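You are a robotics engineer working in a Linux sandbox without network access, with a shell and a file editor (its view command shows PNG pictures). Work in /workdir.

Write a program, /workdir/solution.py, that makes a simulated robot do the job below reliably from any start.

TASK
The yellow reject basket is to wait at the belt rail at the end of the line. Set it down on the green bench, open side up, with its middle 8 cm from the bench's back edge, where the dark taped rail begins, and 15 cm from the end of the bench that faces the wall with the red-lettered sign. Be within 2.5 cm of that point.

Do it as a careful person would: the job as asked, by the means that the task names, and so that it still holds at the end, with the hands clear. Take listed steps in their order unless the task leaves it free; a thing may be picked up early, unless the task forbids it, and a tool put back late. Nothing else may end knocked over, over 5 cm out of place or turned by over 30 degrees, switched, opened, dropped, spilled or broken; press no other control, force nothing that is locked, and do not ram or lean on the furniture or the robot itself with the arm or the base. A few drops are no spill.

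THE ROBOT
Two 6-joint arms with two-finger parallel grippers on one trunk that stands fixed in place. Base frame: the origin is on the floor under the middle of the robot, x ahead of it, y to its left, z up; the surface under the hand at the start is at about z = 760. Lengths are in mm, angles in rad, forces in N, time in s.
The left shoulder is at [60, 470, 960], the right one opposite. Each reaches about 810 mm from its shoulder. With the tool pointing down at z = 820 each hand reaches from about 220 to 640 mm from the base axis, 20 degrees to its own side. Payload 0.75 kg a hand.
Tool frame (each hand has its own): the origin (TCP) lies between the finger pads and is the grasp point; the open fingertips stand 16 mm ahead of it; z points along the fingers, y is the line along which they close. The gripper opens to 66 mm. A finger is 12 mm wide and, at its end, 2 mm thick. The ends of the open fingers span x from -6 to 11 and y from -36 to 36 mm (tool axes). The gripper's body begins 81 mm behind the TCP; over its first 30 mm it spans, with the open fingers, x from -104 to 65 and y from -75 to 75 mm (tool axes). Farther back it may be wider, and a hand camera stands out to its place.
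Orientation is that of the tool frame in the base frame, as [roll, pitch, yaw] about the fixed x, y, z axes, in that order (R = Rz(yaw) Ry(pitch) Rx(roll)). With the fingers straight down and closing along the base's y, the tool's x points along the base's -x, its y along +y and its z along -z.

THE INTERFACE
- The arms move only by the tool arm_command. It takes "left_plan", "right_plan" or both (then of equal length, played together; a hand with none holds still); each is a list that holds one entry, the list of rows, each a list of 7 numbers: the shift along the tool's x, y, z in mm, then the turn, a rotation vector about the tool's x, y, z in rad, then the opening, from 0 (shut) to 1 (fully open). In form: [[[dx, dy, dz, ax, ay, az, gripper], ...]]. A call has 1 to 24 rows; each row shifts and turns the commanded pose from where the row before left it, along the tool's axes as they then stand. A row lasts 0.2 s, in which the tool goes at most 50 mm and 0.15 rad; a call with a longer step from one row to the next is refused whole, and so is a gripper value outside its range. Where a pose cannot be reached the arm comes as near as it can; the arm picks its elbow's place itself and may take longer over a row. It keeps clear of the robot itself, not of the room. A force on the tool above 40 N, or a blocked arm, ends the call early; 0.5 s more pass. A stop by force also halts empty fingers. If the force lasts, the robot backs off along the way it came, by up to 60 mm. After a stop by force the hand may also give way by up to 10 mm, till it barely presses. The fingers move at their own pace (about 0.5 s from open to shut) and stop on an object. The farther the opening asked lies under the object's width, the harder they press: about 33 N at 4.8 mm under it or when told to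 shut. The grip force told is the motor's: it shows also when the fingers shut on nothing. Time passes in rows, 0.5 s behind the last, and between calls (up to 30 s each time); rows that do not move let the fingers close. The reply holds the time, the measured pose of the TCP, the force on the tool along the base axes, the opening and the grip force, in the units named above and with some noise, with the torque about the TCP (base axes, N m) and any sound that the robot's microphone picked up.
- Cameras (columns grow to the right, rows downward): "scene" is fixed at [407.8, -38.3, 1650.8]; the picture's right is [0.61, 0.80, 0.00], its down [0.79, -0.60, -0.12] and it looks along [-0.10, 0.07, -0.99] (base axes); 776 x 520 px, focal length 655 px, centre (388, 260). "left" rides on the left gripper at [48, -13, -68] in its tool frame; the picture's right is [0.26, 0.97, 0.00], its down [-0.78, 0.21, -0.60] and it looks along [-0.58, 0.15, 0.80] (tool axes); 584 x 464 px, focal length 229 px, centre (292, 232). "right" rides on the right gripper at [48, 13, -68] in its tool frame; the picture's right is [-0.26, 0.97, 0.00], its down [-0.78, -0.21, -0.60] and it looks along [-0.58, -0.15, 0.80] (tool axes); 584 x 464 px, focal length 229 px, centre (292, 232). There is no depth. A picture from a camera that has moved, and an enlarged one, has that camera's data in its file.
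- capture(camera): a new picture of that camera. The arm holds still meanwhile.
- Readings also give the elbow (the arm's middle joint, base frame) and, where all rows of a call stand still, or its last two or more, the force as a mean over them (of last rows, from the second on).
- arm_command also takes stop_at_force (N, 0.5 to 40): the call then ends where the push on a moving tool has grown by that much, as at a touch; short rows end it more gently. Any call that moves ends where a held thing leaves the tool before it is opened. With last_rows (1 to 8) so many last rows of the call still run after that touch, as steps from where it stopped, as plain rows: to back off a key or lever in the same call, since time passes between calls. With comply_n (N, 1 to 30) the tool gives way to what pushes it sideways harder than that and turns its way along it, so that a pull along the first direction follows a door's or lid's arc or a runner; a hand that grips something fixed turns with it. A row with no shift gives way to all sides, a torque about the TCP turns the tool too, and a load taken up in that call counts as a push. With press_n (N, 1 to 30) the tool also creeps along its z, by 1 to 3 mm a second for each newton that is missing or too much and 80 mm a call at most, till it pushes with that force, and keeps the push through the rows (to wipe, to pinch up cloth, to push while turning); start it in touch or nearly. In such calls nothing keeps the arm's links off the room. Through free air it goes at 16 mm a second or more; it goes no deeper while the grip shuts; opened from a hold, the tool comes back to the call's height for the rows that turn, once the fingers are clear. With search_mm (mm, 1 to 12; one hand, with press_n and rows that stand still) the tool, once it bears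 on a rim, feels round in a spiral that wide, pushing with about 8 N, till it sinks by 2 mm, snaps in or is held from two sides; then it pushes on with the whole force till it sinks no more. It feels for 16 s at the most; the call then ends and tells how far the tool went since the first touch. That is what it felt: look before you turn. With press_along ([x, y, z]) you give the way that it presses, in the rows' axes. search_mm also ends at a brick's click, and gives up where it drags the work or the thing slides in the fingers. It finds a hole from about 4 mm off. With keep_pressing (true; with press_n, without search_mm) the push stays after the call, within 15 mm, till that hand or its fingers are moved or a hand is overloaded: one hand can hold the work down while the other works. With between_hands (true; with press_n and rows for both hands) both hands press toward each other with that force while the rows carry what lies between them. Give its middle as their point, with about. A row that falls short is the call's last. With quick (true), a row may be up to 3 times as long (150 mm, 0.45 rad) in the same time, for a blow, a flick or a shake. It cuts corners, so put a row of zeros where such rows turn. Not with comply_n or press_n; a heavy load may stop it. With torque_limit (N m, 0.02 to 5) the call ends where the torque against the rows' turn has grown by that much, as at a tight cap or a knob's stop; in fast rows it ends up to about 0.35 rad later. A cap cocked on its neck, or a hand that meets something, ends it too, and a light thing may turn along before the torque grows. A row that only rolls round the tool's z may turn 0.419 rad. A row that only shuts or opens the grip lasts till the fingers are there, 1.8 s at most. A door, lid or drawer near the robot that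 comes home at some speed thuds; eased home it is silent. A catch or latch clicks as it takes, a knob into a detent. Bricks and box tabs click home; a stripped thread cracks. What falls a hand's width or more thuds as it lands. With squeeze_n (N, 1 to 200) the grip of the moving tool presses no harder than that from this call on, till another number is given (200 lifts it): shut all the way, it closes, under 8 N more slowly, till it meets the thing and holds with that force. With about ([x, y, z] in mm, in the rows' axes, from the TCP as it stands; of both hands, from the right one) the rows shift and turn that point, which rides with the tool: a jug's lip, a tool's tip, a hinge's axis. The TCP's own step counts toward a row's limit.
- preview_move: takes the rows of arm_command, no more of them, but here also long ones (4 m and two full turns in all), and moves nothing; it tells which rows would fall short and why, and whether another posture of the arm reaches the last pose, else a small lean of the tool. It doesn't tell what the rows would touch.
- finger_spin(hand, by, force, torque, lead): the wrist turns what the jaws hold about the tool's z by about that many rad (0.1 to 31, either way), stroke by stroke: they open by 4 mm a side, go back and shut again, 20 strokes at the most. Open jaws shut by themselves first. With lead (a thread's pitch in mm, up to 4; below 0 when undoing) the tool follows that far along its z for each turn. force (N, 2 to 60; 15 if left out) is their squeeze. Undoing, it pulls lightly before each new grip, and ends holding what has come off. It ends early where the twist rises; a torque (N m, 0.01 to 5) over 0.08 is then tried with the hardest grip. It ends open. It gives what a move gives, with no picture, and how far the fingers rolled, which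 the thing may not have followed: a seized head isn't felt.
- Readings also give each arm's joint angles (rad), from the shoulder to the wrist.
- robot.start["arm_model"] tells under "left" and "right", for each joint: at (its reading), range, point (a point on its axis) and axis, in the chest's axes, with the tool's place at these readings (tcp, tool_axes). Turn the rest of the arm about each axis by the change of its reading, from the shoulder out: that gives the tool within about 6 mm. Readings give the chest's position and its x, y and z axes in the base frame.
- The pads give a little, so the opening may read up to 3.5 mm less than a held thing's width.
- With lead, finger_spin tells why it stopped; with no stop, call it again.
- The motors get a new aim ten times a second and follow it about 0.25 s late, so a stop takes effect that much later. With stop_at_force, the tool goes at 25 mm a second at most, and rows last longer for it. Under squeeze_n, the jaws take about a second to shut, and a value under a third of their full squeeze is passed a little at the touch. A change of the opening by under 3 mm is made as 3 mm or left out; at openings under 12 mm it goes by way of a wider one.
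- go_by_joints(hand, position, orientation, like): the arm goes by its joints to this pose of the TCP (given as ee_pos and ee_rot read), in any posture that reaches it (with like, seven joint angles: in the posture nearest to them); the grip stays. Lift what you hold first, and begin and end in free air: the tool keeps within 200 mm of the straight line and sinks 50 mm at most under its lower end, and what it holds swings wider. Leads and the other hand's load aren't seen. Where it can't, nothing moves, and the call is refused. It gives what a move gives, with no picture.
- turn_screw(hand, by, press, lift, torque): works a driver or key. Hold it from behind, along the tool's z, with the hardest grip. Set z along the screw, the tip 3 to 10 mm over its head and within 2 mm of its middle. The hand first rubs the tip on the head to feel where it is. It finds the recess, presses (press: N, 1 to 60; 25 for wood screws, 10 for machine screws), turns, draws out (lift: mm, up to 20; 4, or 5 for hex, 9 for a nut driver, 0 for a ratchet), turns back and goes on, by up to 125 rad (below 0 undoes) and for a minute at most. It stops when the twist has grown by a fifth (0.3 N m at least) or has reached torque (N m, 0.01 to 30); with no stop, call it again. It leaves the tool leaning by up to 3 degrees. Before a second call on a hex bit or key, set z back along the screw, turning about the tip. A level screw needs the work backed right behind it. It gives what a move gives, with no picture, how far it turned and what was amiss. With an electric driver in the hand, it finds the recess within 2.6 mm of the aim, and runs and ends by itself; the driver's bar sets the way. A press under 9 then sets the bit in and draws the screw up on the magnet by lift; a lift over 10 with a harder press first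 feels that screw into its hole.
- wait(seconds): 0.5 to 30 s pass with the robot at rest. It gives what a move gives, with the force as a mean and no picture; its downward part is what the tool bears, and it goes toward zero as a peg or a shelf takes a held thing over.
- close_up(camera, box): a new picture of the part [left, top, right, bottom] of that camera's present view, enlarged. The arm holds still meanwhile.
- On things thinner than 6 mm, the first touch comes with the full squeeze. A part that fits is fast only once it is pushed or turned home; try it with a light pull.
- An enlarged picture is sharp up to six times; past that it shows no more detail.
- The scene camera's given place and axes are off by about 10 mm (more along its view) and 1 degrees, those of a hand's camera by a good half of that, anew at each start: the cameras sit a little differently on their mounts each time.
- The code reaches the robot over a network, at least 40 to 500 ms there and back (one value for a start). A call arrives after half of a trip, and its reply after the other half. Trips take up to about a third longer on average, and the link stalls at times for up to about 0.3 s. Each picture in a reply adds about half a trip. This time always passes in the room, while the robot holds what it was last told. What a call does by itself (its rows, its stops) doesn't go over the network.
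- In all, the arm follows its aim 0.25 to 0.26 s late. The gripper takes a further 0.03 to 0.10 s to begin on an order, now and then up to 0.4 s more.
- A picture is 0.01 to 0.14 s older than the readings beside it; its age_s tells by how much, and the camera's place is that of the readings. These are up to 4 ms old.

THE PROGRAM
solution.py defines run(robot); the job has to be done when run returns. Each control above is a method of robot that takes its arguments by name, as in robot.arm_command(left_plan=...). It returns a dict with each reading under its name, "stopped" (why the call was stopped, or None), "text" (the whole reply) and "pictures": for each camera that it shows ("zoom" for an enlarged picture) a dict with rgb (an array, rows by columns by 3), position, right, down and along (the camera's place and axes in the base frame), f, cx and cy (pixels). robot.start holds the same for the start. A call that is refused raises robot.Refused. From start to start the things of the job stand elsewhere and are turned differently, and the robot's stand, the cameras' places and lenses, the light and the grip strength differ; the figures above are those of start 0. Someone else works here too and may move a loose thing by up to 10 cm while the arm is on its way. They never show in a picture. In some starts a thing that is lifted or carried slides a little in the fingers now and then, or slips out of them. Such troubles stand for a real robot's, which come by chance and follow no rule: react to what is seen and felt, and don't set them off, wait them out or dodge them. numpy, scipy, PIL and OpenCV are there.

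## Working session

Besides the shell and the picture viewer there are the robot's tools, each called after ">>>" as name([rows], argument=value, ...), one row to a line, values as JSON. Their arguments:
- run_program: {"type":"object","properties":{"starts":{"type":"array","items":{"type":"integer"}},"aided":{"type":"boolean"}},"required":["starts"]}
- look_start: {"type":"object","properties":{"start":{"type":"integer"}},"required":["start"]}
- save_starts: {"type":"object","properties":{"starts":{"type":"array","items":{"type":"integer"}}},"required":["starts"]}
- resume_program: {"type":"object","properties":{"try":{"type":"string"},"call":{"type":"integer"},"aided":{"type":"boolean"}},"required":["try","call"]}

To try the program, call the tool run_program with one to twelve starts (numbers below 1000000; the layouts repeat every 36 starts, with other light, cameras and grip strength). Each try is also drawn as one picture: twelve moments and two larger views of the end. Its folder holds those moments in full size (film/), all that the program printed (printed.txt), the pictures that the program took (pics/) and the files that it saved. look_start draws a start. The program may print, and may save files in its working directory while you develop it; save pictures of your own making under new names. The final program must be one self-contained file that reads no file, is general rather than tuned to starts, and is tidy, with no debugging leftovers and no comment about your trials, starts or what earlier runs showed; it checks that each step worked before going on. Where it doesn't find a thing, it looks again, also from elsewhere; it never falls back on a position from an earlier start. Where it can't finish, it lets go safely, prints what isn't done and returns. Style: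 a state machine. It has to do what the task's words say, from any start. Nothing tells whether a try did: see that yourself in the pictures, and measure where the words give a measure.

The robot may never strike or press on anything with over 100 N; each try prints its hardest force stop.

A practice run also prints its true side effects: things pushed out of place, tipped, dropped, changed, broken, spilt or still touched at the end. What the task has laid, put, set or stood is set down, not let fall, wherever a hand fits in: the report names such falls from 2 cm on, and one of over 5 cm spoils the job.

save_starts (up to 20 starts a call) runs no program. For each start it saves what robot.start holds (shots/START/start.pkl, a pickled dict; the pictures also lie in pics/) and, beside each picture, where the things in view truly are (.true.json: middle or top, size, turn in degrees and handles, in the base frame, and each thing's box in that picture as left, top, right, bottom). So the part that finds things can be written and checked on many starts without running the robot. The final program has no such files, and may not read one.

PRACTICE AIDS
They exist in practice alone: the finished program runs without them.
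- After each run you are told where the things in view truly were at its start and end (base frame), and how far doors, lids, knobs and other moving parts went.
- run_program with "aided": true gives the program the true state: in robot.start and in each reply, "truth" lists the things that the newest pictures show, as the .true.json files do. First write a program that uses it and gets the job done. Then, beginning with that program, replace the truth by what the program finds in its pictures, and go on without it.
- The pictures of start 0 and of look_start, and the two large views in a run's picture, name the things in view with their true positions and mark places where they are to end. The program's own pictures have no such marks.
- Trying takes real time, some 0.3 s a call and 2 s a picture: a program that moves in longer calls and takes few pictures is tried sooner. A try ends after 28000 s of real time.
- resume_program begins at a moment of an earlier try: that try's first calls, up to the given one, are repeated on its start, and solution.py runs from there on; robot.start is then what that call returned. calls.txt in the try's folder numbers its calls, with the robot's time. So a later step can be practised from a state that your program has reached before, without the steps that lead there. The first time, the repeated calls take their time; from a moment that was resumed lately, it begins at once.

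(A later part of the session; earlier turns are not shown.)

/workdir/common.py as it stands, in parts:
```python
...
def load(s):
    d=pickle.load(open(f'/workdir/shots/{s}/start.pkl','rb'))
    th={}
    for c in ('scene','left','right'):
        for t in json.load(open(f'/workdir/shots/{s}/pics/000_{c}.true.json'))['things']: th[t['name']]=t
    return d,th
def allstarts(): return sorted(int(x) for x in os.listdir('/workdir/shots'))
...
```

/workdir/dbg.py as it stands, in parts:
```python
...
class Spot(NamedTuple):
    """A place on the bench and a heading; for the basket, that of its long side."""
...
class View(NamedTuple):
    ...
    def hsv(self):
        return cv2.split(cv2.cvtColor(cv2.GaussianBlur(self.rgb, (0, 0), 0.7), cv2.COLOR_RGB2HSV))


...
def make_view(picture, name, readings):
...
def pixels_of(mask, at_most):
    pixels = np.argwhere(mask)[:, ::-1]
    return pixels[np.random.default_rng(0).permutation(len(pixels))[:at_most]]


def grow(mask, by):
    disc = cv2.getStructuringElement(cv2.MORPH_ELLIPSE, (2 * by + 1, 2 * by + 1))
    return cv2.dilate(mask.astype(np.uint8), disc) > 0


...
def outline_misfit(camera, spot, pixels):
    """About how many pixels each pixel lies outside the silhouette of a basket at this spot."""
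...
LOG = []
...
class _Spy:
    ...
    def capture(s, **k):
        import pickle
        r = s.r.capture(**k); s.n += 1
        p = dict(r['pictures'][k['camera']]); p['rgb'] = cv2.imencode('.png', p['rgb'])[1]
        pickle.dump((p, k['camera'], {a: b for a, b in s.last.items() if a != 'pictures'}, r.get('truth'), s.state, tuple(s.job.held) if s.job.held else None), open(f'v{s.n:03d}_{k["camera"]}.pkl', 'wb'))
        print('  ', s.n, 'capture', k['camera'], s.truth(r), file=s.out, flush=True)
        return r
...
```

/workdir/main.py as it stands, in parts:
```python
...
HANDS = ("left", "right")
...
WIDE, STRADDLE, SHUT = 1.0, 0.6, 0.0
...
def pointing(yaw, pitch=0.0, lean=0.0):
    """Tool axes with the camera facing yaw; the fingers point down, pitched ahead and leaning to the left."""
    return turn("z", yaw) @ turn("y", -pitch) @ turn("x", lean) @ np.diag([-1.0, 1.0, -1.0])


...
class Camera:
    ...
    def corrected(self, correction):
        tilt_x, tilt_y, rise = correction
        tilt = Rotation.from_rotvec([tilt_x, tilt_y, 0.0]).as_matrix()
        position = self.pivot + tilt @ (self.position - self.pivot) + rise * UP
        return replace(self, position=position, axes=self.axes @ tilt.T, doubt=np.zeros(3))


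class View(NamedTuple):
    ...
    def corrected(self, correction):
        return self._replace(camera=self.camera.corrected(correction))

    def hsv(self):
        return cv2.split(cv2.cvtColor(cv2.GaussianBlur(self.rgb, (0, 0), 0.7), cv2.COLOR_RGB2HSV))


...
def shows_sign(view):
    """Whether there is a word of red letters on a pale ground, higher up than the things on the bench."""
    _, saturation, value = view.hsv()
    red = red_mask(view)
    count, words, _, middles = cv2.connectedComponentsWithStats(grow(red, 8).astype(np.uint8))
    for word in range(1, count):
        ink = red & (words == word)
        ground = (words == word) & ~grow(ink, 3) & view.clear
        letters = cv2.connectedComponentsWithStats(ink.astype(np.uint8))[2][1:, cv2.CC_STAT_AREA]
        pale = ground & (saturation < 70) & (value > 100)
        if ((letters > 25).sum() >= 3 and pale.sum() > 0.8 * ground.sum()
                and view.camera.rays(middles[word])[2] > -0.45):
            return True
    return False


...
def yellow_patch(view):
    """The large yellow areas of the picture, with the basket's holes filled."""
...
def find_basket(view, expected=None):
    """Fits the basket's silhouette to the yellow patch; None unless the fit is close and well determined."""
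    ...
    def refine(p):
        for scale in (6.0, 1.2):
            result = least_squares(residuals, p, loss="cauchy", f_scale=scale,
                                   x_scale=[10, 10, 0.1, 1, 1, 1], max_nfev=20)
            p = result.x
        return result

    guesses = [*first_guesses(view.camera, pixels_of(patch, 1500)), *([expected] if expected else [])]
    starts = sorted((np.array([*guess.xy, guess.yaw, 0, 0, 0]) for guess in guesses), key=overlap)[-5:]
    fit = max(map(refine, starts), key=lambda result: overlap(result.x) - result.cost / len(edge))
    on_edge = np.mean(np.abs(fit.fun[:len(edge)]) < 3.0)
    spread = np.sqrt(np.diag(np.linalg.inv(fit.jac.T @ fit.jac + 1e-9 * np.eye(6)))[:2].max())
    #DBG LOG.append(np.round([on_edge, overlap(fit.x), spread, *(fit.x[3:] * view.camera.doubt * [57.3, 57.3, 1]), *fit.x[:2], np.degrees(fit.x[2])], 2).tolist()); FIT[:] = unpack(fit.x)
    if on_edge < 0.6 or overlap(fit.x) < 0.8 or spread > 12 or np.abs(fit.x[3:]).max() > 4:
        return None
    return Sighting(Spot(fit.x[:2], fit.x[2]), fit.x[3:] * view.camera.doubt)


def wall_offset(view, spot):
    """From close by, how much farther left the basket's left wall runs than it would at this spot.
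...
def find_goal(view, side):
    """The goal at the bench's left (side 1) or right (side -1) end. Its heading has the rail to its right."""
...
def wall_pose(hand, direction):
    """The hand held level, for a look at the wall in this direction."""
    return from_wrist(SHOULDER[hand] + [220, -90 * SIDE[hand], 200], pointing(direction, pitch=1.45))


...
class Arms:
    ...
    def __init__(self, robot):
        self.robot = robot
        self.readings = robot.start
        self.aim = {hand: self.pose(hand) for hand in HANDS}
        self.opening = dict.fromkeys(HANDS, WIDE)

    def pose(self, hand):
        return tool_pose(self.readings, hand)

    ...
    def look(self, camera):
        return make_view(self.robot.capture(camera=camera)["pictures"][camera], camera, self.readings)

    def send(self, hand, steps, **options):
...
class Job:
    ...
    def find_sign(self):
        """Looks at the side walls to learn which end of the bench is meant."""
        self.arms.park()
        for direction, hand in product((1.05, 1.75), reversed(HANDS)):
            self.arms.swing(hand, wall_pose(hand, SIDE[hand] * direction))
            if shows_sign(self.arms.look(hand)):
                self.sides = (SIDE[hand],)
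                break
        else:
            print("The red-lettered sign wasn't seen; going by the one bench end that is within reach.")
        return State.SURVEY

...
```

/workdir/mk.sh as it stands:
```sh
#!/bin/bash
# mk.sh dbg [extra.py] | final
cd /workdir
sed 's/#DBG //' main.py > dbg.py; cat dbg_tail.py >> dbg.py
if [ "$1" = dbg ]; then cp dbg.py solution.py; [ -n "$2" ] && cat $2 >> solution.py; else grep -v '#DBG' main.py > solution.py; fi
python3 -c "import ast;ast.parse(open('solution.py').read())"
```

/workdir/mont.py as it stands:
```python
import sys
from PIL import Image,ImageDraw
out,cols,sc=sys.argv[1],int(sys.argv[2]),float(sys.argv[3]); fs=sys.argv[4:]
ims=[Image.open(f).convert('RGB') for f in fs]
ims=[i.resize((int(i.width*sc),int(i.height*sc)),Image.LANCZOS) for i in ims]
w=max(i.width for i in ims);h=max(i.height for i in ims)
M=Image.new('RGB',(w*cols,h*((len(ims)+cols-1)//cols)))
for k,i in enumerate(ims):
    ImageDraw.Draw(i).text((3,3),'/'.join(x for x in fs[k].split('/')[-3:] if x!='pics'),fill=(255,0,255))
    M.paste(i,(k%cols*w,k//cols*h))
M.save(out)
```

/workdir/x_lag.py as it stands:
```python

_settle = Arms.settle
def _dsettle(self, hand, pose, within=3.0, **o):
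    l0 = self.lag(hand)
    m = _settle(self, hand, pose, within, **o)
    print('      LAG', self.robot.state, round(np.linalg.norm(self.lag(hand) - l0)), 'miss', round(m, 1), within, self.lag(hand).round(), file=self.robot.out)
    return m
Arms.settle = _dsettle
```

>>> run_program(starts=[40,45,52,57,59,63,69,74,80,85,91,95], aided=true)

```text
start 40: the program ran to its end; ended at 37 s after 16 calls; force stops 0; side effects: none; picture: runs/023_start40/film.png
truly, at the start (base frame, mm): yellow reject basket middle [402.0, 175.0, 790.0], turned -90.0 degrees; long green bench middle [374.0, 2199.0, 745.0], turned -90.0 degrees; wide red basket middle [409.0, 500.0, 791.0], turned -90.0 degrees
truly, at the end (base frame, mm): yellow reject basket middle [402.0, 175.0, 790.0], turned -90.0 degrees; long green bench middle [374.0, 2199.0, 745.0], turned -90.0 degrees; wide red basket middle [409.0, 500.0, 791.0], turned -90.0 degrees
find right 1.05 True True | left 1.05 True False | right 1.75 True False | left 1.75 True False | True

start 45: the program ran to its end; ended at 31 s after 16 calls; force stops 0; side effects: none; picture: runs/023_start45/film.png
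truly, at the start (base frame, mm): yellow reject basket middle [399.0, -11.0, 790.0], turned -90.0 degrees; long green bench middle [374.0, 2149.0, 745.0], turned -90.0 degrees; wide red basket middle [370.0, 318.0, 791.0], turned -90.0 degrees
truly, at the end (base frame, mm): yellow reject basket middle [399.0, -11.0, 790.0], turned -90.0 degrees; long green bench middle [374.0, 2149.0, 745.0], turned -90.0 degrees
find right 1.05 True True | left 1.05 True False | right 1.75 True False | left 1.75 True False | True

start 52: the program ran to its end; ended at 31 s after 16 calls; force stops 0; side effects: none; picture: runs/023_start52/film.png
truly, at the start (base frame, mm): yellow reject basket middle [318.0, 187.0, 790.0], turned -90.0 degrees; long green bench middle [374.0, 2299.0, 745.0], turned -90.0 degrees; wide red basket middle [316.0, 600.0, 791.0], turned -90.0 degrees
truly, at the end (base frame, mm): yellow reject basket middle [318.0, 187.0, 790.0], turned -90.0 degrees; long green bench middle [374.0, 2299.0, 745.0], turned -90.0 degrees; wide red basket middle [316.0, 600.0, 791.0], turned -90.0 degrees
find right 1.05 True True | left 1.05 True False | right 1.75 True False | left 1.75 True False | True

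start 57: the program ran to its end; ended at 30 s after 16 calls; force stops 0; side effects: none; picture: runs/023_start57/film.png
truly, at the start (base frame, mm): yellow reject basket middle [450.0, -96.0, 790.0], turned -90.0 degrees; long green bench middle [424.0, 2149.0, 745.0], turned -90.0 degrees; wide red basket middle [420.0, 273.0, 791.0], turned -90.0 degrees
truly, at the end (base frame, mm): yellow reject basket middle [450.0, -96.0, 790.0], turned -90.0 degrees; long green bench middle [424.0, 2149.0, 745.0], turned -90.0 degrees
find right 1.05 True True | left 1.05 True False | right 1.75 True False | left 1.75 True False | True

start 59: the program ran to its end; ended at 38 s after 16 calls; force stops 0; side effects: none; picture: runs/023_start59/film.png
truly, at the start (base frame, mm): yellow reject basket middle [443.0, 113.0, 790.0], turned -90.0 degrees; long green bench middle [374.0, 1999.0, 745.0], turned -90.0 degrees
truly, at the end (base frame, mm): yellow reject basket middle [443.0, 113.0, 790.0], turned -90.0 degrees; long green bench middle [374.0, 1999.0, 745.0], turned -90.0 degrees; wide red basket middle [370.0, 483.0, 791.0], turned -90.0 degrees
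find right 1.05 True True | left 1.05 True False | right 1.75 True True | left 1.75 True False | True

start 63: the program ran to its end; ended at 30 s after 16 calls; force stops 0; side effects: none; picture: runs/023_start63/film.png
truly, at the start (base frame, mm): yellow reject basket middle [320.0, 116.0, 790.0], turned -90.0 degrees; long green bench middle [374.0, 2199.0, 745.0], turned -90.0 degrees; wide red basket middle [370.0, 391.0, 791.0], turned -90.0 degrees
truly, at the end (base frame, mm): yellow reject basket middle [320.0, 116.0, 790.0], turned -90.0 degrees; long green bench middle [374.0, 2199.0, 745.0], turned -90.0 degrees; wide red basket middle [370.0, 391.0, 791.0], turned -90.0 degrees
find right 1.05 True True | left 1.05 True False | right 1.75 True False | left 1.75 True False | True

start 69: the program ran to its end; ended at 32 s after 16 calls; force stops 0; side effects: none; picture: runs/023_start69/film.png
truly, at the start (base frame, mm): yellow reject basket middle [382.0, 150.0, 790.0], turned -90.0 degrees; long green bench middle [424.0, 1949.0, 745.0], turned -90.0 degrees
truly, at the end (base frame, mm): yellow reject basket middle [382.0, 150.0, 790.0], turned -90.0 degrees; long green bench middle [424.0, 1949.0, 745.0], turned -90.0 degrees; wide red basket middle [420.0, 440.0, 791.0], turned -90.0 degrees
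find right 1.05 True True | left 1.05 True False | right 1.75 True True | left 1.75 True False | True

start 74: the program ran to its end; ended at 32 s after 16 calls; force stops 0; side effects: none; picture: runs/023_start74/film.png
truly, at the start (base frame, mm): yellow reject basket middle [379.0, 239.0, 790.0], turned -90.0 degrees; long green bench middle [374.0, 2199.0, 745.0], turned -90.0 degrees; wide red basket middle [370.0, 573.0, 791.0], turned -90.0 degrees
truly, at the end (base frame, mm): yellow reject basket middle [379.0, 239.0, 790.0], turned -90.0 degrees; long green bench middle [374.0, 2199.0, 745.0], turned -90.0 degrees; wide red basket middle [370.0, 573.0, 791.0], turned -90.0 degrees
find right 1.05 True True | left 1.05 True False | right 1.75 True False | left 1.75 True False | True

start 80: the program ran to its end; ended at 33 s after 16 calls; force stops 0; side effects: none; picture: runs/023_start80/film.png
truly, at the start (base frame, mm): yellow reject basket middle [437.0, 137.0, 790.0], turned -90.0 degrees; long green bench middle [424.0, 2199.0, 745.0], turned -90.0 degrees; wide red basket middle [366.0, 500.0, 791.0], turned -90.0 degrees
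truly, at the end (base frame, mm): yellow reject basket middle [437.0, 137.0, 790.0], turned -90.0 degrees; long green bench middle [424.0, 2199.0, 745.0], turned -90.0 degrees; wide red basket middle [366.0, 500.0, 791.0], turned -90.0 degrees
find right 1.05 True True | left 1.05 True False | right 1.75 True False | left 1.75 True False | True

start 85: the program ran to its end; ended at 30 s after 16 calls; force stops 0; side effects: none; picture: runs/023_start85/film.png
truly, at the start (base frame, mm): yellow reject basket middle [318.0, 172.0, 790.0], turned -90.0 degrees; long green bench middle [374.0, 2099.0, 745.0], turned -90.0 degrees; wide red basket middle [370.0, 368.0, 791.0], turned -90.0 degrees
truly, at the end (base frame, mm): yellow reject basket middle [318.0, 172.0, 790.0], turned -90.0 degrees; long green bench middle [374.0, 2099.0, 745.0], turned -90.0 degrees; wide red basket middle [370.0, 368.0, 791.0], turned -90.0 degrees
find right 1.05 True False | left 1.05 True False | right 1.75 True False | left 1.75 True False | True

start 91: the program ran to its end; ended at 33 s after 16 calls; force stops 0; side effects: none; picture: runs/023_start91/film.png
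truly, at the start (base frame, mm): yellow reject basket middle [404.0, 215.0, 790.0], turned -90.0 degrees; long green bench middle [374.0, 2249.0, 745.0], turned -90.0 degrees
truly, at the end (base frame, mm): yellow reject basket middle [404.0, 215.0, 790.0], turned -90.0 degrees; long green bench middle [374.0, 2249.0, 745.0], turned -90.0 degrees; wide red basket middle [370.0, 651.0, 791.0], turned -90.0 degrees
find right 1.05 True True | left 1.05 True False | right 1.75 True False | left 1.75 True False | True

start 95: the program ran to its end; ended at 34 s after 16 calls; force stops 0; side effects: none; picture: runs/023_start95/film.png
truly, at the start (base frame, mm): yellow reject basket middle [443.0, 113.0, 790.0], turned -90.0 degrees; long green bench middle [374.0, 1999.0, 745.0], turned -90.0 degrees
truly, at the end (base frame, mm): yellow reject basket middle [443.0, 113.0, 790.0], turned -90.0 degrees; long green bench middle [374.0, 1999.0, 745.0], turned -90.0 degrees; wide red basket middle [370.0, 483.0, 791.0], turned -90.0 degrees
find right 1.05 True True | left 1.05 True False | right 1.75 True True | left 1.75 True False | True
```

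```bash
cd /workdir && python3 mont.py pics/z.png 4 0.75 $(for s in 85 52 69; do ls runs/023_start$s/pics/*_left.png runs/023_start$s/pics/*_right.png | grep -v 000_ | sort; done)
```

```text
(no output)
```

View /workdir/pics/z.png

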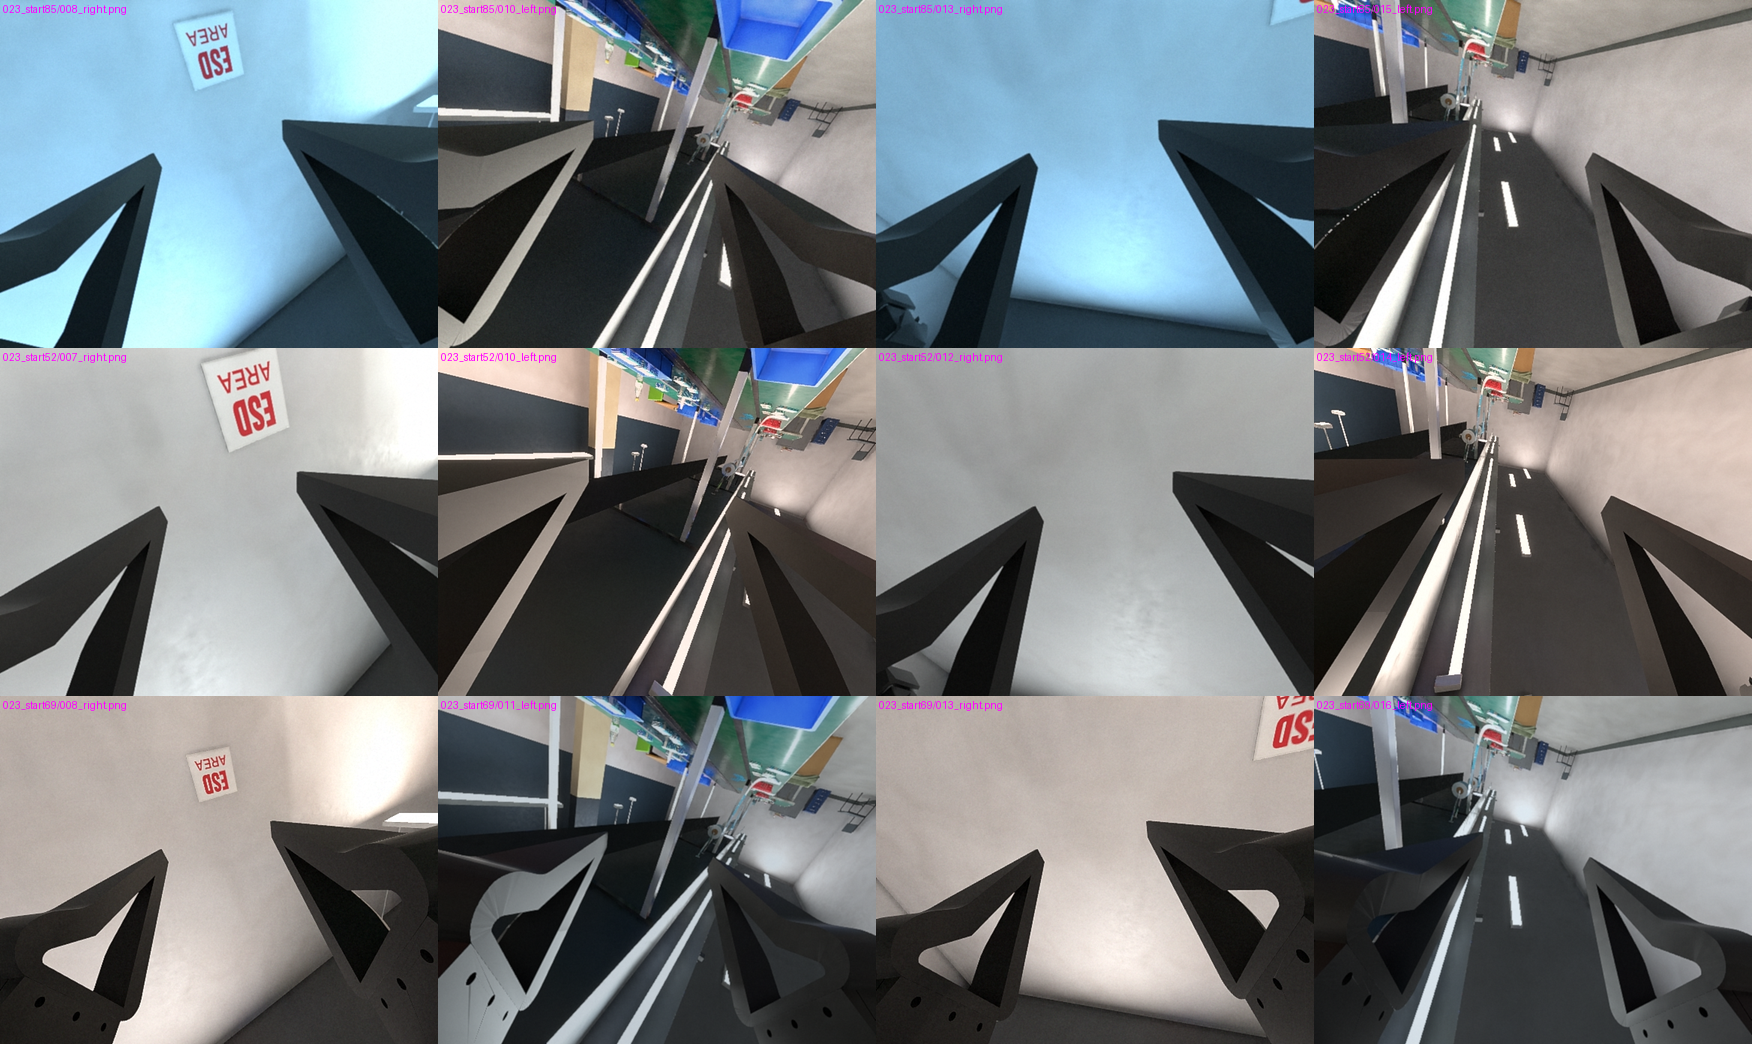

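```bash
cd /workdir && cat common.py | head -40; cat > t_hue.py <<'E'
import pickle,glob,json,numpy as np,cv2,sys
import dbg as S
out=[]
for d in sorted(glob.glob('shots/*'),key=lambda s:int(s.split('/')[1])):
    st=pickle.load(open(d+'/start.pkl','rb'))
    T=[t for f in glob.glob(d+'/pics/*.true.json') for t in (lambda j:j if isinstance(j,list) else j.get('things',j))(json.load(open(f))) if 'yellow' in t['name']]
    if not T: continue
    c=np.array(T[0].get('centre',T[0].get('middle')))
    for cam in ('scene','left','right'):
        v=S.make_view(st['pictures'][cam],cam,st)
        px=S.pixels_of(v.clear,60000)
        ins=S.outline_misfit(v.camera,S.Spot(c[:2],0.0),px)<-3
        px=px[ins]
        h,s,val=[a[px[:,1],px[:,0]] for a in v.hsv()]
        m=(h>3)&(h<50)&(s>50)&(val>50)
        if m.sum()>150: out.append((d[6:],cam,int(m.sum()),*np.percentile(h[m],[5,50,95]),*np.percentile(s[m],[5,50]),*np.percentile(val[m],[5,50])))
out.sort(key=lambda r:r[4])
for r in out[:6]+out[-10:]: print(r[0],r[1],r[2],np.array(r[3:]))
print(len(out)); print(sorted([(r[6],r[0],r[1]) for r in out])[:5]); print(sorted([(r[9],r[0],r[1]) for r in out])[:5])
E
python3 t_hue.py; python3 mont.py pics/z.png 3 0.75 shots/85/pics/*.png
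```

```text
import json,pickle,numpy as np,cv2,glob,os
def load(s):
    d=pickle.load(open(f'/workdir/shots/{s}/start.pkl','rb'))
    th={}
    for c in ('scene','left','right'):
        for t in json.load(open(f'/workdir/shots/{s}/pics/000_{c}.true.json'))['things']: th[t['name']]=t
    return d,th
def allstarts(): return sorted(int(x) for x in os.listdir('/workdir/shots'))
def proj(p,P):
    P=np.asarray(P,float)-p['position']
    z=P@p['along']
    return np.stack([p['cx']+p['f']*(P@p['right'])/z,p['cy']+p['f']*(P@p['down'])/z],-1)
def back(p,uv,z):
    uv=np.asarray(uv,float)
    d=np.asarray(p['along'])+((uv[...,0:1]-p['cx'])*p['right']+(uv[...,1:2]-p['cy'])*p['down'])/p['f']
    return p['position']+d*((z-p['position'][2])/d[...,2:3])
def loadpic(path):
    j=json.load(open(path[:-4]+'.json'))
    for k in ('position','right','down','along'): j[k]=np.array(j[k])
    j['rgb']=cv2.imread(path)[...,::-1].copy()
    return j
46 scene 1849 [ 16.  18.  24. 160. 196. 100. 192.]
83 scene 251 [ 16.   18.   27.  144.5 166.  106.  183. ]
11 right 6384 [ 17.  19.  22. 155. 199. 134. 177.]
37 left 3893 [ 18.  19.  22. 160. 198. 163. 190.]
51 scene 2009 [ 17.   19.   25.  144.4 185.  122.4 199. ]
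53 scene 2415 [ 17.  19.  24. 149. 178. 120. 189.]
79 left 10138 [ 21.  23.  26.  91. 188. 100. 176.]
88 scene 4642 [ 21.    23.    27.   138.   189.   104.05 210.  ]
94 right 590 [ 22.  23.  25. 152. 205.  65. 123.]
4 left 8063 [ 20.   24.   30.  110.  186.  130.1 231. ]
11 scene 2248 [ 23.  24.  30.  83. 135. 110. 168.]
48 right 381 [ 23.  24.  31. 157. 222.  56.  90.]
54 right 1763 [ 22.  24.  30. 105. 184. 102. 192.]
82 left 7687 [ 22.  24.  29. 123. 180.  95. 185.]
84 right 525 [ 21.   24.   29.  119.  190.   61.2 169. ]
93 left 3809 [ 22.  24.  28. 154. 192. 126. 213.]
261
[(np.float64(75.0), '63', 'left'), (np.float64(83.0), '11', 'scene'), (np.float64(87.0), '85', 'left'), (np.float64(89.0), '13', 'left'), (np.float64(90.0), '36', 'scene')]
[(np.float64(90.0), '48', 'right'), (np.float64(93.0), '0', 'right'), (np.float64(116.5), '75', 'right'), (np.float64(123.0), '94', 'right'), (np.float64(130.0), '58', 'right')]
```

View /workdir/pics/z.png

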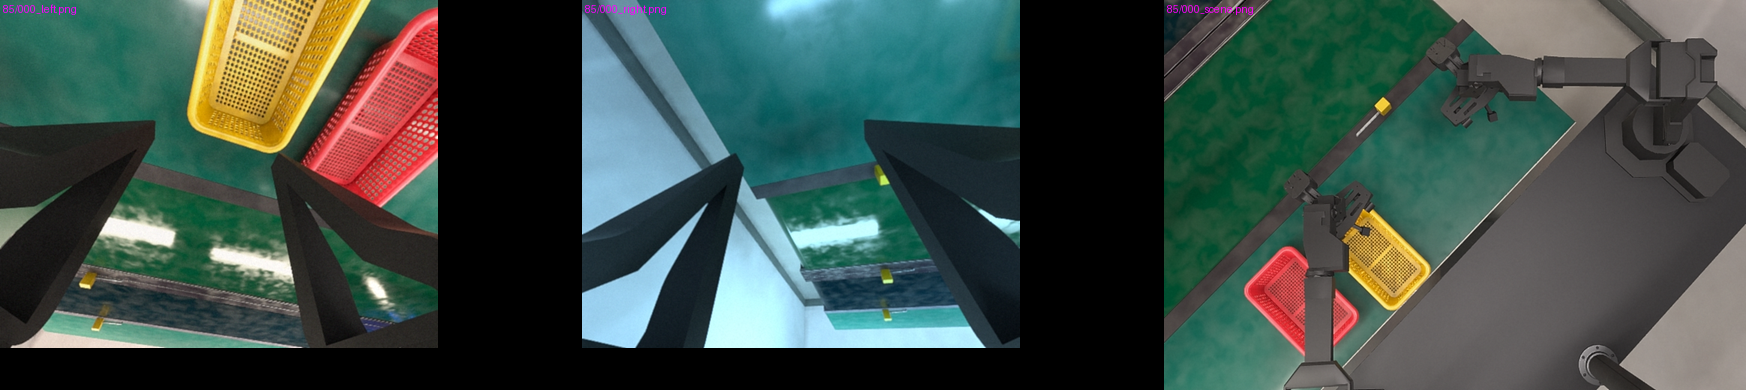

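```bash
cd /workdir && cat > t_cast.py <<'E'
from common import *
import dbg as S
out={c:[] for c in ('scene','left','right')}
for s in allstarts():
    st,th=load(s)
    for cam in out:
        v=S.make_view(st['pictures'][cam],cam,st)
        core=~S.grow(v.clear,12)
        px=cv2.GaussianBlur(v.rgb.astype(np.float32),(0,0),2)[core]
        g=px.mean(1); px=px[(g>15)&(g<110)]
        out[cam].append((s,np.median(px[:,0]/px[:,1]),np.median(px[:,2]/px[:,1]),np.median(px[:,1]),len(px)))
for cam,o in out.items():
    o=np.array(o); print(cam,np.percentile(o[:,1],[0,2,10,50,90,98,100]).round(2),np.percentile(o[:,2],[0,2,10,50,90,98,100]).round(2),np.percentile(o[:,3],[0,50,100]),o[:,4].min())
    d=np.hypot(o[:,1]-np.median(o[:,1]),o[:,2]-np.median(o[:,2]))
    print(o[np.argsort(-d)[:8],:4].round(2).tolist())
E
python3 t_cast.py
```

```text
scene [0.9  0.95 0.97 1.02 1.06 1.1  1.13] [0.9  0.93 0.94 0.98 1.03 1.05 1.07] [57.60808563 71.94802094 91.88905334] 30406.0
[[46.0, 1.13, 0.9, 73.52], [11.0, 0.9, 1.04, 70.33], [83.0, 1.1, 0.92, 77.94], [63.0, 0.97, 1.07, 76.07], [2.0, 0.93, 1.02, 77.19], [53.0, 1.1, 0.95, 67.7], [29.0, 1.01, 1.06, 66.21], [0.0, 0.95, 1.03, 78.93]]
left [0.91 0.92 0.98 1.02 1.08 1.12 1.15] [0.88 0.89 0.9  0.95 0.98 1.01 1.03] [30.06931305 37.12317085 46.68071365] 71064.0
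[[37.0, 1.15, 0.9, 31.89], [79.0, 0.91, 1.01, 34.21], [52.0, 1.12, 0.88, 35.43], [44.0, 1.12, 0.89, 32.9], [82.0, 0.92, 1.0, 41.52], [73.0, 0.92, 1.0, 36.11], [22.0, 1.12, 0.9, 34.99], [53.0, 0.94, 1.02, 37.15]]
right [0.64 0.94 0.97 1.02 1.07 1.1  1.15] [0.89 0.9  0.92 0.96 0.99 1.   1.17] [28.64375877 37.87695312 48.58113098] 62372.0
[[85.0, 0.64, 1.17, 40.01], [11.0, 1.15, 0.9, 37.66], [15.0, 0.91, 1.02, 38.29], [20.0, 1.12, 0.91, 36.77], [0.0, 1.1, 0.9, 32.72], [87.0, 0.94, 0.99, 37.43], [48.0, 0.95, 1.0, 32.0], [65.0, 0.94, 0.98, 39.36]]
```

```bash
cd /workdir && python3 - <<'E'
s=open('main.py').read()
def rep(a,b):
    global s
    assert s.count(a)==1,a
    s=s.replace(a,b)
rep('''    def hsv(self):''','''    def colour_gains(self):
        """Gains that cancel the camera's colour cast, judged by the robot's own dark grey parts."""
        colours = cv2.GaussianBlur(self.rgb.astype(np.float32), (0, 0), 2)[~grow(self.clear, 12)]
        dark = colours[(colours.min(axis=1) > 10) & (colours.mean(axis=1) < 120)]
        gains = np.median(dark.mean(axis=1, keepdims=True) / dark, axis=0) if len(dark) > 1000 else np.ones(3)
        return gains / gains.min()

    def balanced(self, gains):
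        return self._replace(rgb=np.minimum(self.rgb * gains, 255).astype(np.uint8))

    def hsv(self):''')
rep('''        self.opening = dict.fromkeys(HANDS, WIDE)
''','''        self.opening = dict.fromkeys(HANDS, WIDE)
        self.gains = {name: make_view(robot.start["pictures"][name], name, robot.start).colour_gains()
                      for name in ("scene", *HANDS)}
''')
rep('''        return make_view(self.robot.capture(camera=camera)["pictures"][camera], camera, self.readings)
''','''        picture = self.robot.capture(camera=camera)["pictures"][camera]
        return make_view(picture, camera, self.readings).balanced(self.gains[camera])
''')
rep("pointing(direction, pitch=1.45)","pointing(direction, pitch=1.35)")
rep("product((1.05, 1.75), reversed(HANDS))","product((1.05, 1.45), reversed(HANDS))")
open('main.py','w').write(s)
E
./mk.sh dbg x_lag.py
cat > t_stress.py <<'E'
from common import *
import dbg as S, sys, re
from multiprocessing import Pool
cv2.setNumThreads(1)
MODS={'none':lambda a:a,'warm':lambda a:a*[1.35,.92,.75],'cold':lambda a:a*[.66,1.05,1.22],'green':lambda a:a*[.85,1.2,.85],'pink':lambda a:a*[1.15,.82,1.15],
 'dark':lambda a:a*.6,'bright':lambda a:a*1.45,'blur':lambda a:cv2.GaussianBlur(a,(0,0),2),'noise':lambda a:a+np.random.default_rng(0).normal(0,10,a.shape)}
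def mod(p,m):
    p=dict(p); p['rgb']=np.clip(MODS[m](p['rgb'].astype(np.float32)),0,255).astype(np.uint8); return p
def job(a):
    d,m=a; s=int(d.split('start')[1]); st,th=load(s); res=[]
    gains={c:S.make_view(mod(st['pictures'][c],m),c,st).colour_gains() for c in ('scene','left','right')}
    b=th['long green bench']['centre']; goal=np.array([b[0]+94,b[1]-2349]); done=set(); corr={}
    for f in sorted(glob.glob(d+'/v*.pkl')):
        p,cam,rd,truth,state,held=pickle.load(open(f,'rb'))
        if (state,cam) in done or state in('ALIGN','SEARCH') or (state,cam)==('GRASP','scene'): continue
        done.add((state,cam)); p['rgb']=cv2.imdecode(p['rgb'],1)
        v=S.make_view(mod(p,m),cam,rd).balanced(gains[cam])
        tb=np.array([t['centre'] for t in truth if 'yellow' in t['name']][0][:2])
        if state=='FIND_SIGN': res.append(('sign',s,0 if S.shows_sign(v)==(cam=='right') else None))
        elif state=='SURVEY':
            si=S.find_basket(v); g=si and S.find_goal(v.corrected(si.correction),-1)
            res.append(('sbasket',s,0 if si else None))
            if si: res.append(('goal',s,np.linalg.norm(g.xy-si.spot.xy-goal+tb) if g else None))
        elif state=='APPROACH':
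            si=S.find_basket(v,S.Spot(tb+10,0.0)); res.append(('hbasket',s,np.linalg.norm(si.spot.xy-tb) if si else None))
            if si: corr[cam]=si.correction
        elif cam in corr and np.linalg.norm(held[0]-tb)<25:
            o=S.wall_offset(v.corrected(corr[cam]),S.Spot(*held)); res.append((state,s,None if o is None else abs(o)))
    return res
if __name__=='__main__':
    ds=glob.glob('runs/017_*')+glob.glob('runs/012_*')
    with Pool(os.cpu_count()) as P:
        for m in sys.argv[1:] or MODS:
            R=sum(P.map(job,[(d,m) for d in ds]),[]); print(m,end=': ')
            for k in ('sign','sbasket','goal','hbasket','HOVER','GRASP'):
                e=[r[2] for r in R if r[0]==k]; ok=[x for x in e if x is not None]
                print(f'{k} {len(ok)}/{len(e)} max {max(ok or [0]):.0f};',end=' ')
            print(flush=True)
E
nproc; time OMP_NUM_THREADS=1 OPENBLAS_NUM_THREADS=1 python3 t_stress.py
```

```text
2
none: sign 24/24 max 0; sbasket 24/24 max 0; goal 24/24 max 13; hbasket 42/42 max 22; HOVER 39/39 max 8; GRASP 40/40 max 3; 
warm: sign 24/24 max 0; sbasket 21/24 max 0; goal 21/21 max 13; hbasket 42/42 max 24; HOVER 39/39 max 9; GRASP 40/40 max 4; 
cold: sign 24/24 max 0; sbasket 23/24 max 0; goal 23/23 max 13; hbasket 42/42 max 23; HOVER 39/39 max 8; GRASP 40/40 max 3; 
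green: sign 24/24 max 0; sbasket 23/24 max 0; goal 23/23 max 13; hbasket 42/42 max 23; HOVER 39/39 max 8; GRASP 40/40 max 3; 
pink: sign 24/24 max 0; sbasket 24/24 max 0; goal 24/24 max 13; hbasket 42/42 max 23; HOVER 39/39 max 8; GRASP 40/40 max 3; 
dark: sign 24/24 max 0; sbasket 24/24 max 0; goal 24/24 max 14; hbasket 42/42 max 19; HOVER 39/39 max 11; GRASP 35/40 max 8; 
bright: sign 24/24 max 0; sbasket 22/24 max 0; goal 22/22 max 25; hbasket 42/42 max 25; HOVER 39/39 max 9; GRASP 40/40 max 5; 
blur: sign 18/24 max 0; sbasket 24/24 max 0; goal 24/24 max 13; hbasket 42/42 max 18; HOVER 39/39 max 7; GRASP 40/40 max 3; 
noise: sign 24/24 max 0; sbasket 24/24 max 0; goal 24/24 max 13; hbasket 42/42 max 21; HOVER 39/39 max 7; GRASP 40/40 max 3; 
real	4m6.603s
user	7m33.838s
sys	0m6.816s
```

```bash
cd /workdir && cat > t_s2.py <<'E'
from t_stress import *
ims=[]
for m in ('warm','cold','bright'):
  for d in glob.glob('runs/017_*')+glob.glob('runs/012_*'):
    s=int(d.split('start')[1]); st,th=load(s)
    g=S.make_view(mod(st['pictures']['scene'],m),'scene',st).colour_gains()
    f=sorted(glob.glob(d+'/v*scene.pkl'))[0]
    p,cam,rd,truth,state,held=pickle.load(open(f,'rb')); p['rgb']=cv2.imdecode(p['rgb'],1)
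    v=S.make_view(mod(p,m),cam,rd).balanced(g); S.LOG.clear()
    si=S.find_basket(v); s0=S.find_basket(S.make_view(p,cam,rd))
    if not si or abs(si.correction[2]-s0.correction[2])>15:
        print(m,s,g.round(2),S.LOG)
        im=v.rgb.copy(); pa=S.yellow_patch(v); im[pa&S.grow(~pa,1)]=(0,0,255); ims.append(im[...,::-1])
ims=ims[:9]
while len(ims)%3: ims.append(ims[0]*0)
if ims: cv2.imwrite('pics/z.png',cv2.resize(np.vstack([np.hstack(ims[i:i+3]) for i in range(0,len(ims),3)]),None,fx=.75,fy=.75,interpolation=cv2.INTER_AREA))
E
OMP_NUM_THREADS=1 python3 t_s2.py
```

```text
warm 4 [1.   1.51 1.9 ] [[0.98, 0.97, 4.45, 2.81, -0.15, -14.87, 396.04, 213.63, 0.43], [1.0, 0.98, 1.65, -0.04, -0.02, -7.56, 394.86, 174.22, 180.13]]
warm 14 [1.   1.49 1.88] [[0.9, 0.96, 3.15, 0.32, -0.24, 28.52, 443.16, 354.58, 0.24], [0.99, 0.98, 2.41, 0.01, -0.04, -13.91, 447.72, 339.65, 179.84]]
warm 7 [1.   1.47 1.82] [[0.97, 0.97, 3.88, 3.63, 0.06, -11.67, 342.22, 174.42, 179.69], [1.0, 0.98, 1.79, 0.09, 0.04, 0.65, 342.2, 120.82, 179.51]]
warm 1 [1.   1.53 1.96] [[0.83, 0.98, 9.38, 1.52, -0.86, 32.59, 421.09, 408.68, 180.18], [1.0, 0.98, 1.71, 0.06, -0.0, 12.52, 411.61, 380.17, 179.75]]
cold 7 [1.83 1.15 1.  ] [[0.99, 0.97, 4.03, 2.94, 0.12, -10.65, 341.29, 163.54, 179.6], [1.0, 0.98, 1.79, 0.09, 0.04, 0.65, 342.2, 120.82, 179.51]]
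bright 33 [1.   1.03 1.  ] [[0.96, 0.96, 2.5, -0.03, -0.08, 22.29, 363.4, 162.16, 178.84], [1.0, 0.96, 2.27, -0.06, -0.08, 0.19, 367.17, 154.54, 179.18]]
bright 4 [1.   1.03 1.06] [[0.97, 0.98, 4.43, 2.82, -0.22, -11.65, 396.56, 214.71, 0.39], [1.0, 0.98, 1.65, -0.04, -0.02, -7.56, 394.86, 174.22, 180.13]]
bright 2 [1.1  1.02 1.  ] [[0.86, 0.97, 2.17, 0.35, -0.03, 34.01, 375.09, 251.83, 0.15], [1.0, 0.99, 1.92, 0.27, -0.01, 18.74, 376.67, 246.98, 0.15]]
bright 17 [1.   1.07 1.12] [[0.98, 0.98, 2.24, 0.04, 0.41, -0.24, 343.05, 228.38, 180.62], [1.0, 0.99, 1.68, -0.04, 0.15, -16.7, 343.22, 228.16, 0.93]]
bright 14 [1.   1.02 1.05] [[0.98, 0.98, 3.01, 0.28, -0.22, 33.74, 442.34, 355.02, 0.29], [0.99, 0.98, 2.41, 0.01, -0.04, -13.91, 447.72, 339.65, 179.84]]
bright 7 [1.01 1.   1.02] [[0.92, 0.98, 1.88, 0.16, 0.06, 29.3, 342.64, 128.34, 179.67], [1.0, 0.98, 1.79, 0.09, 0.04, 0.65, 342.2, 120.82, 179.51]]
bright 1 [1.   1.04 1.09] [[0.84, 0.97, 7.58, 1.54, -0.54, 31.62, 416.18, 409.07, 180.01], [1.0, 0.98, 1.71, 0.06, -0.0, 12.52, 411.61, 380.17, 179.75]]
bright 18 [1.   1.   1.02] [[0.78, 0.91, 2.73, 0.01, -0.18, 43.61, 403.81, 250.95, 179.66], [0.89, 0.97, 2.53, 0.0, -0.15, 2.34, 407.87, 255.3, 178.81]]
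```

View /workdir/pics/z.png

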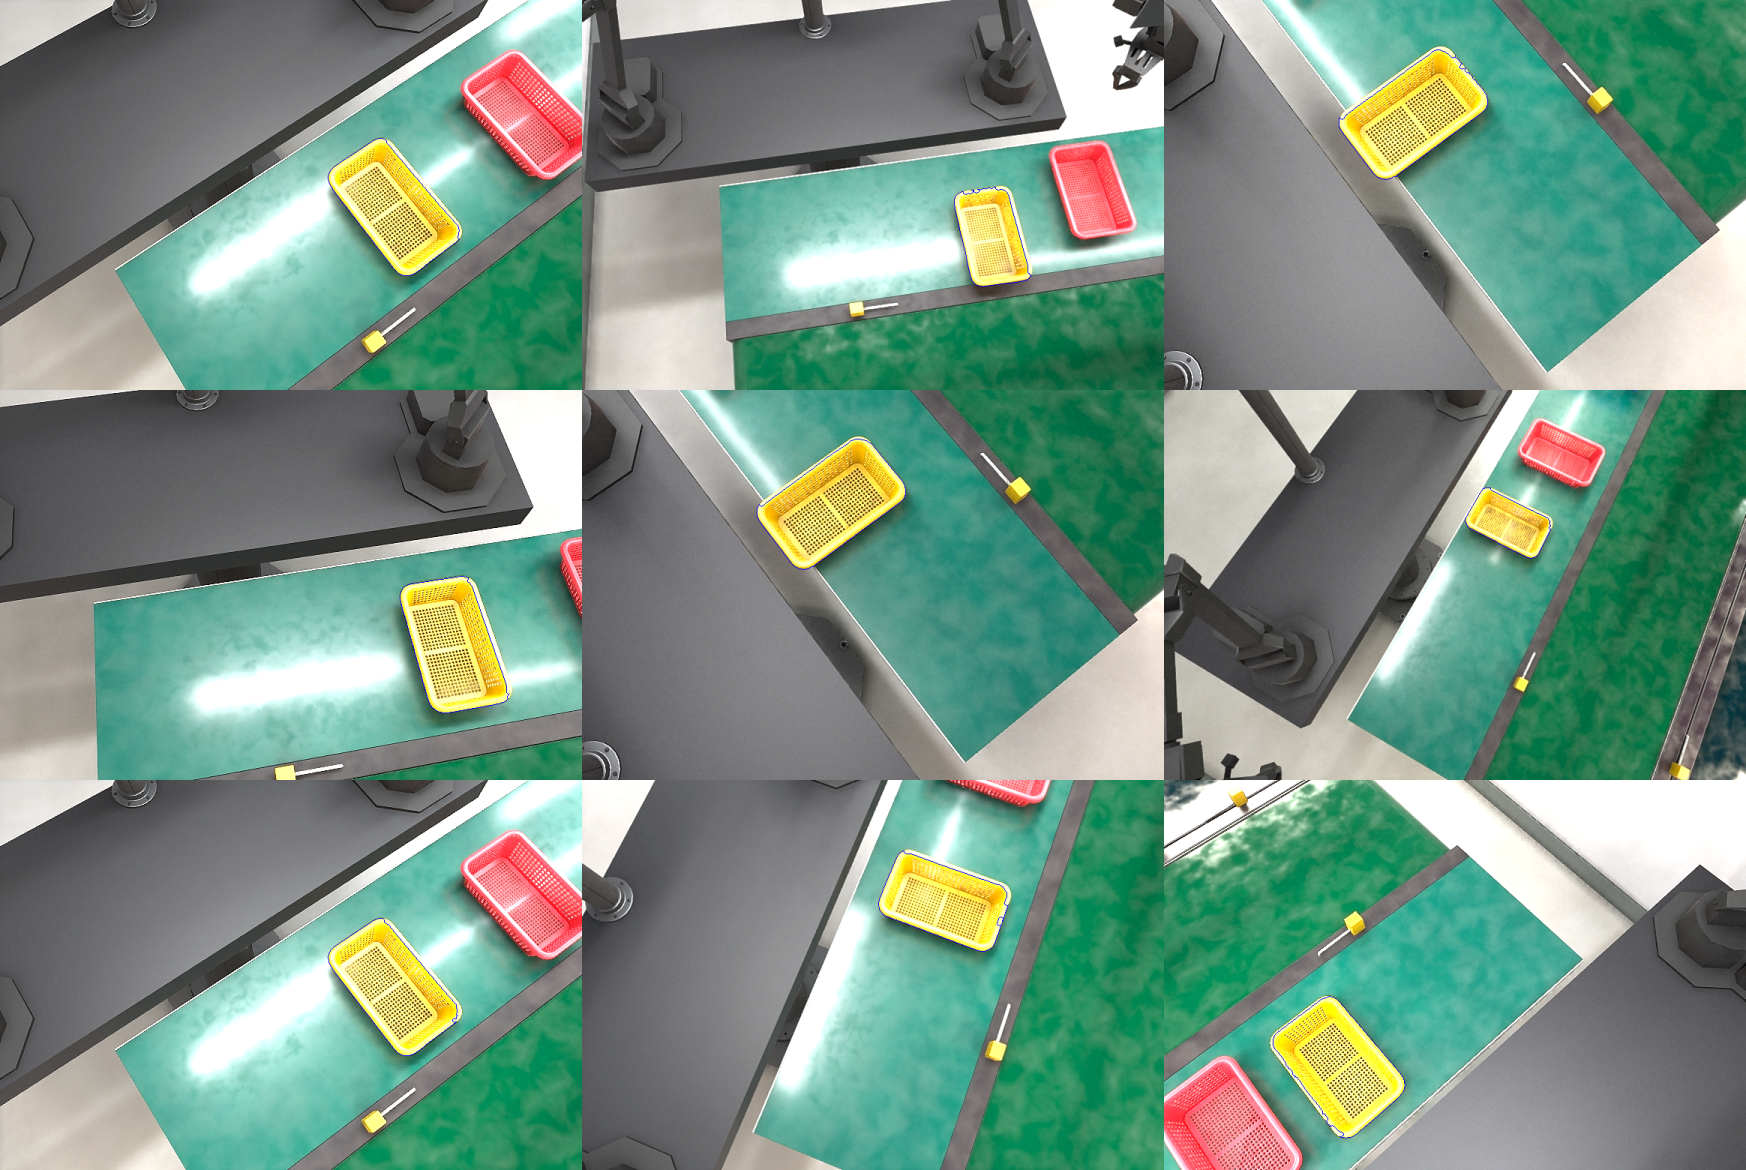

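```bash
cd /workdir && python3 - <<'E'
s=open('main.py').read()
def rep(a,b):
    global s
    assert s.count(a)==1,a
    s=s.replace(a,b)
rep('''        for scale in (6.0, 1.2):
            result = least_squares(residuals, p, loss="cauchy", f_scale=scale,
''','''        limits = np.repeat([np.inf, 3.0], 3)
        for scale in (6.0, 1.2):
            result = least_squares(residuals, p, bounds=(-limits, limits), loss="cauchy", f_scale=scale,
''')
rep(" or spread > 12 or np.abs(fit.x[3:]).max() > 4:"," or spread > 12:")
rep("(letters > 25).sum() >= 3","(letters > 25).sum() >= 2")
open('main.py','w').write(s)
E
./mk.sh dbg x_lag.py
cat > t_sign.py <<'E'
from t_stress import *
for m in ('none','warm','cold','bright','dark','blur'):
  print(m,end=' ')
  for d in sorted(glob.glob('runs/023_*')):
    s=int(d.split('start')[1]); st,th=load(s); o=''
    for f in sorted(glob.glob(d+'/v*.pkl')):
        p,cam,rd,truth,state,held=pickle.load(open(f,'rb')); p['rgb']=cv2.imdecode(p['rgb'],1)
        g=S.make_view(mod(st['pictures'][cam],m),cam,st).colour_gains()
        o+=cam[0].upper() if S.shows_sign(S.make_view(mod(p,m),cam,rd).balanced(g)) else '.'
    print(o,end=' ')
  print()
E
export OMP_NUM_THREADS=1 OPENBLAS_NUM_THREADS=1; python3 t_sign.py; time python3 t_stress.py none warm bright blur
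```

```text
none RL.L RL.L RL.L RL.L RLRL RL.L RLRL RL.L RL.. RL.L R..L RLRL 
warm RL.L RL.L RL.L RL.L RLRL R..L RLRL RL.L RL.. RL.L R..L RLRL 
cold RL.L RL.L RL.L RL.L RLRL RL.L RLRL RL.L RL.L RL.L R..L RLRL 
bright R..L RL.L RL.L RL.L RLRL R..L RLRL RL.L RL.. RL.L R..L RLRL 
dark R... R... R... R... R.R. R... R.R. R... R... R... R... ..R. 
blur R... RL.. R... R... RLRL R... R.R. RL.. R... R... R... R.R. 
none: sign 24/24 max 0; sbasket 24/24 max 0; goal 24/24 max 13; hbasket 42/42 max 22; HOVER 39/39 max 8; GRASP 40/40 max 3; 
warm: sign 24/24 max 0; sbasket 24/24 max 0; goal 24/24 max 13; hbasket 42/42 max 24; HOVER 39/39 max 9; GRASP 40/40 max 4; 
bright: sign 24/24 max 0; sbasket 24/24 max 0; goal 24/24 max 25; hbasket 42/42 max 25; HOVER 39/39 max 9; GRASP 40/40 max 5; 
blur: sign 24/24 max 0; sbasket 24/24 max 0; goal 24/24 max 13; hbasket 42/42 max 18; HOVER 39/39 max 7; GRASP 40/40 max 3; 
real	1m43.793s
user	3m7.494s
sys	0m2.416s
```

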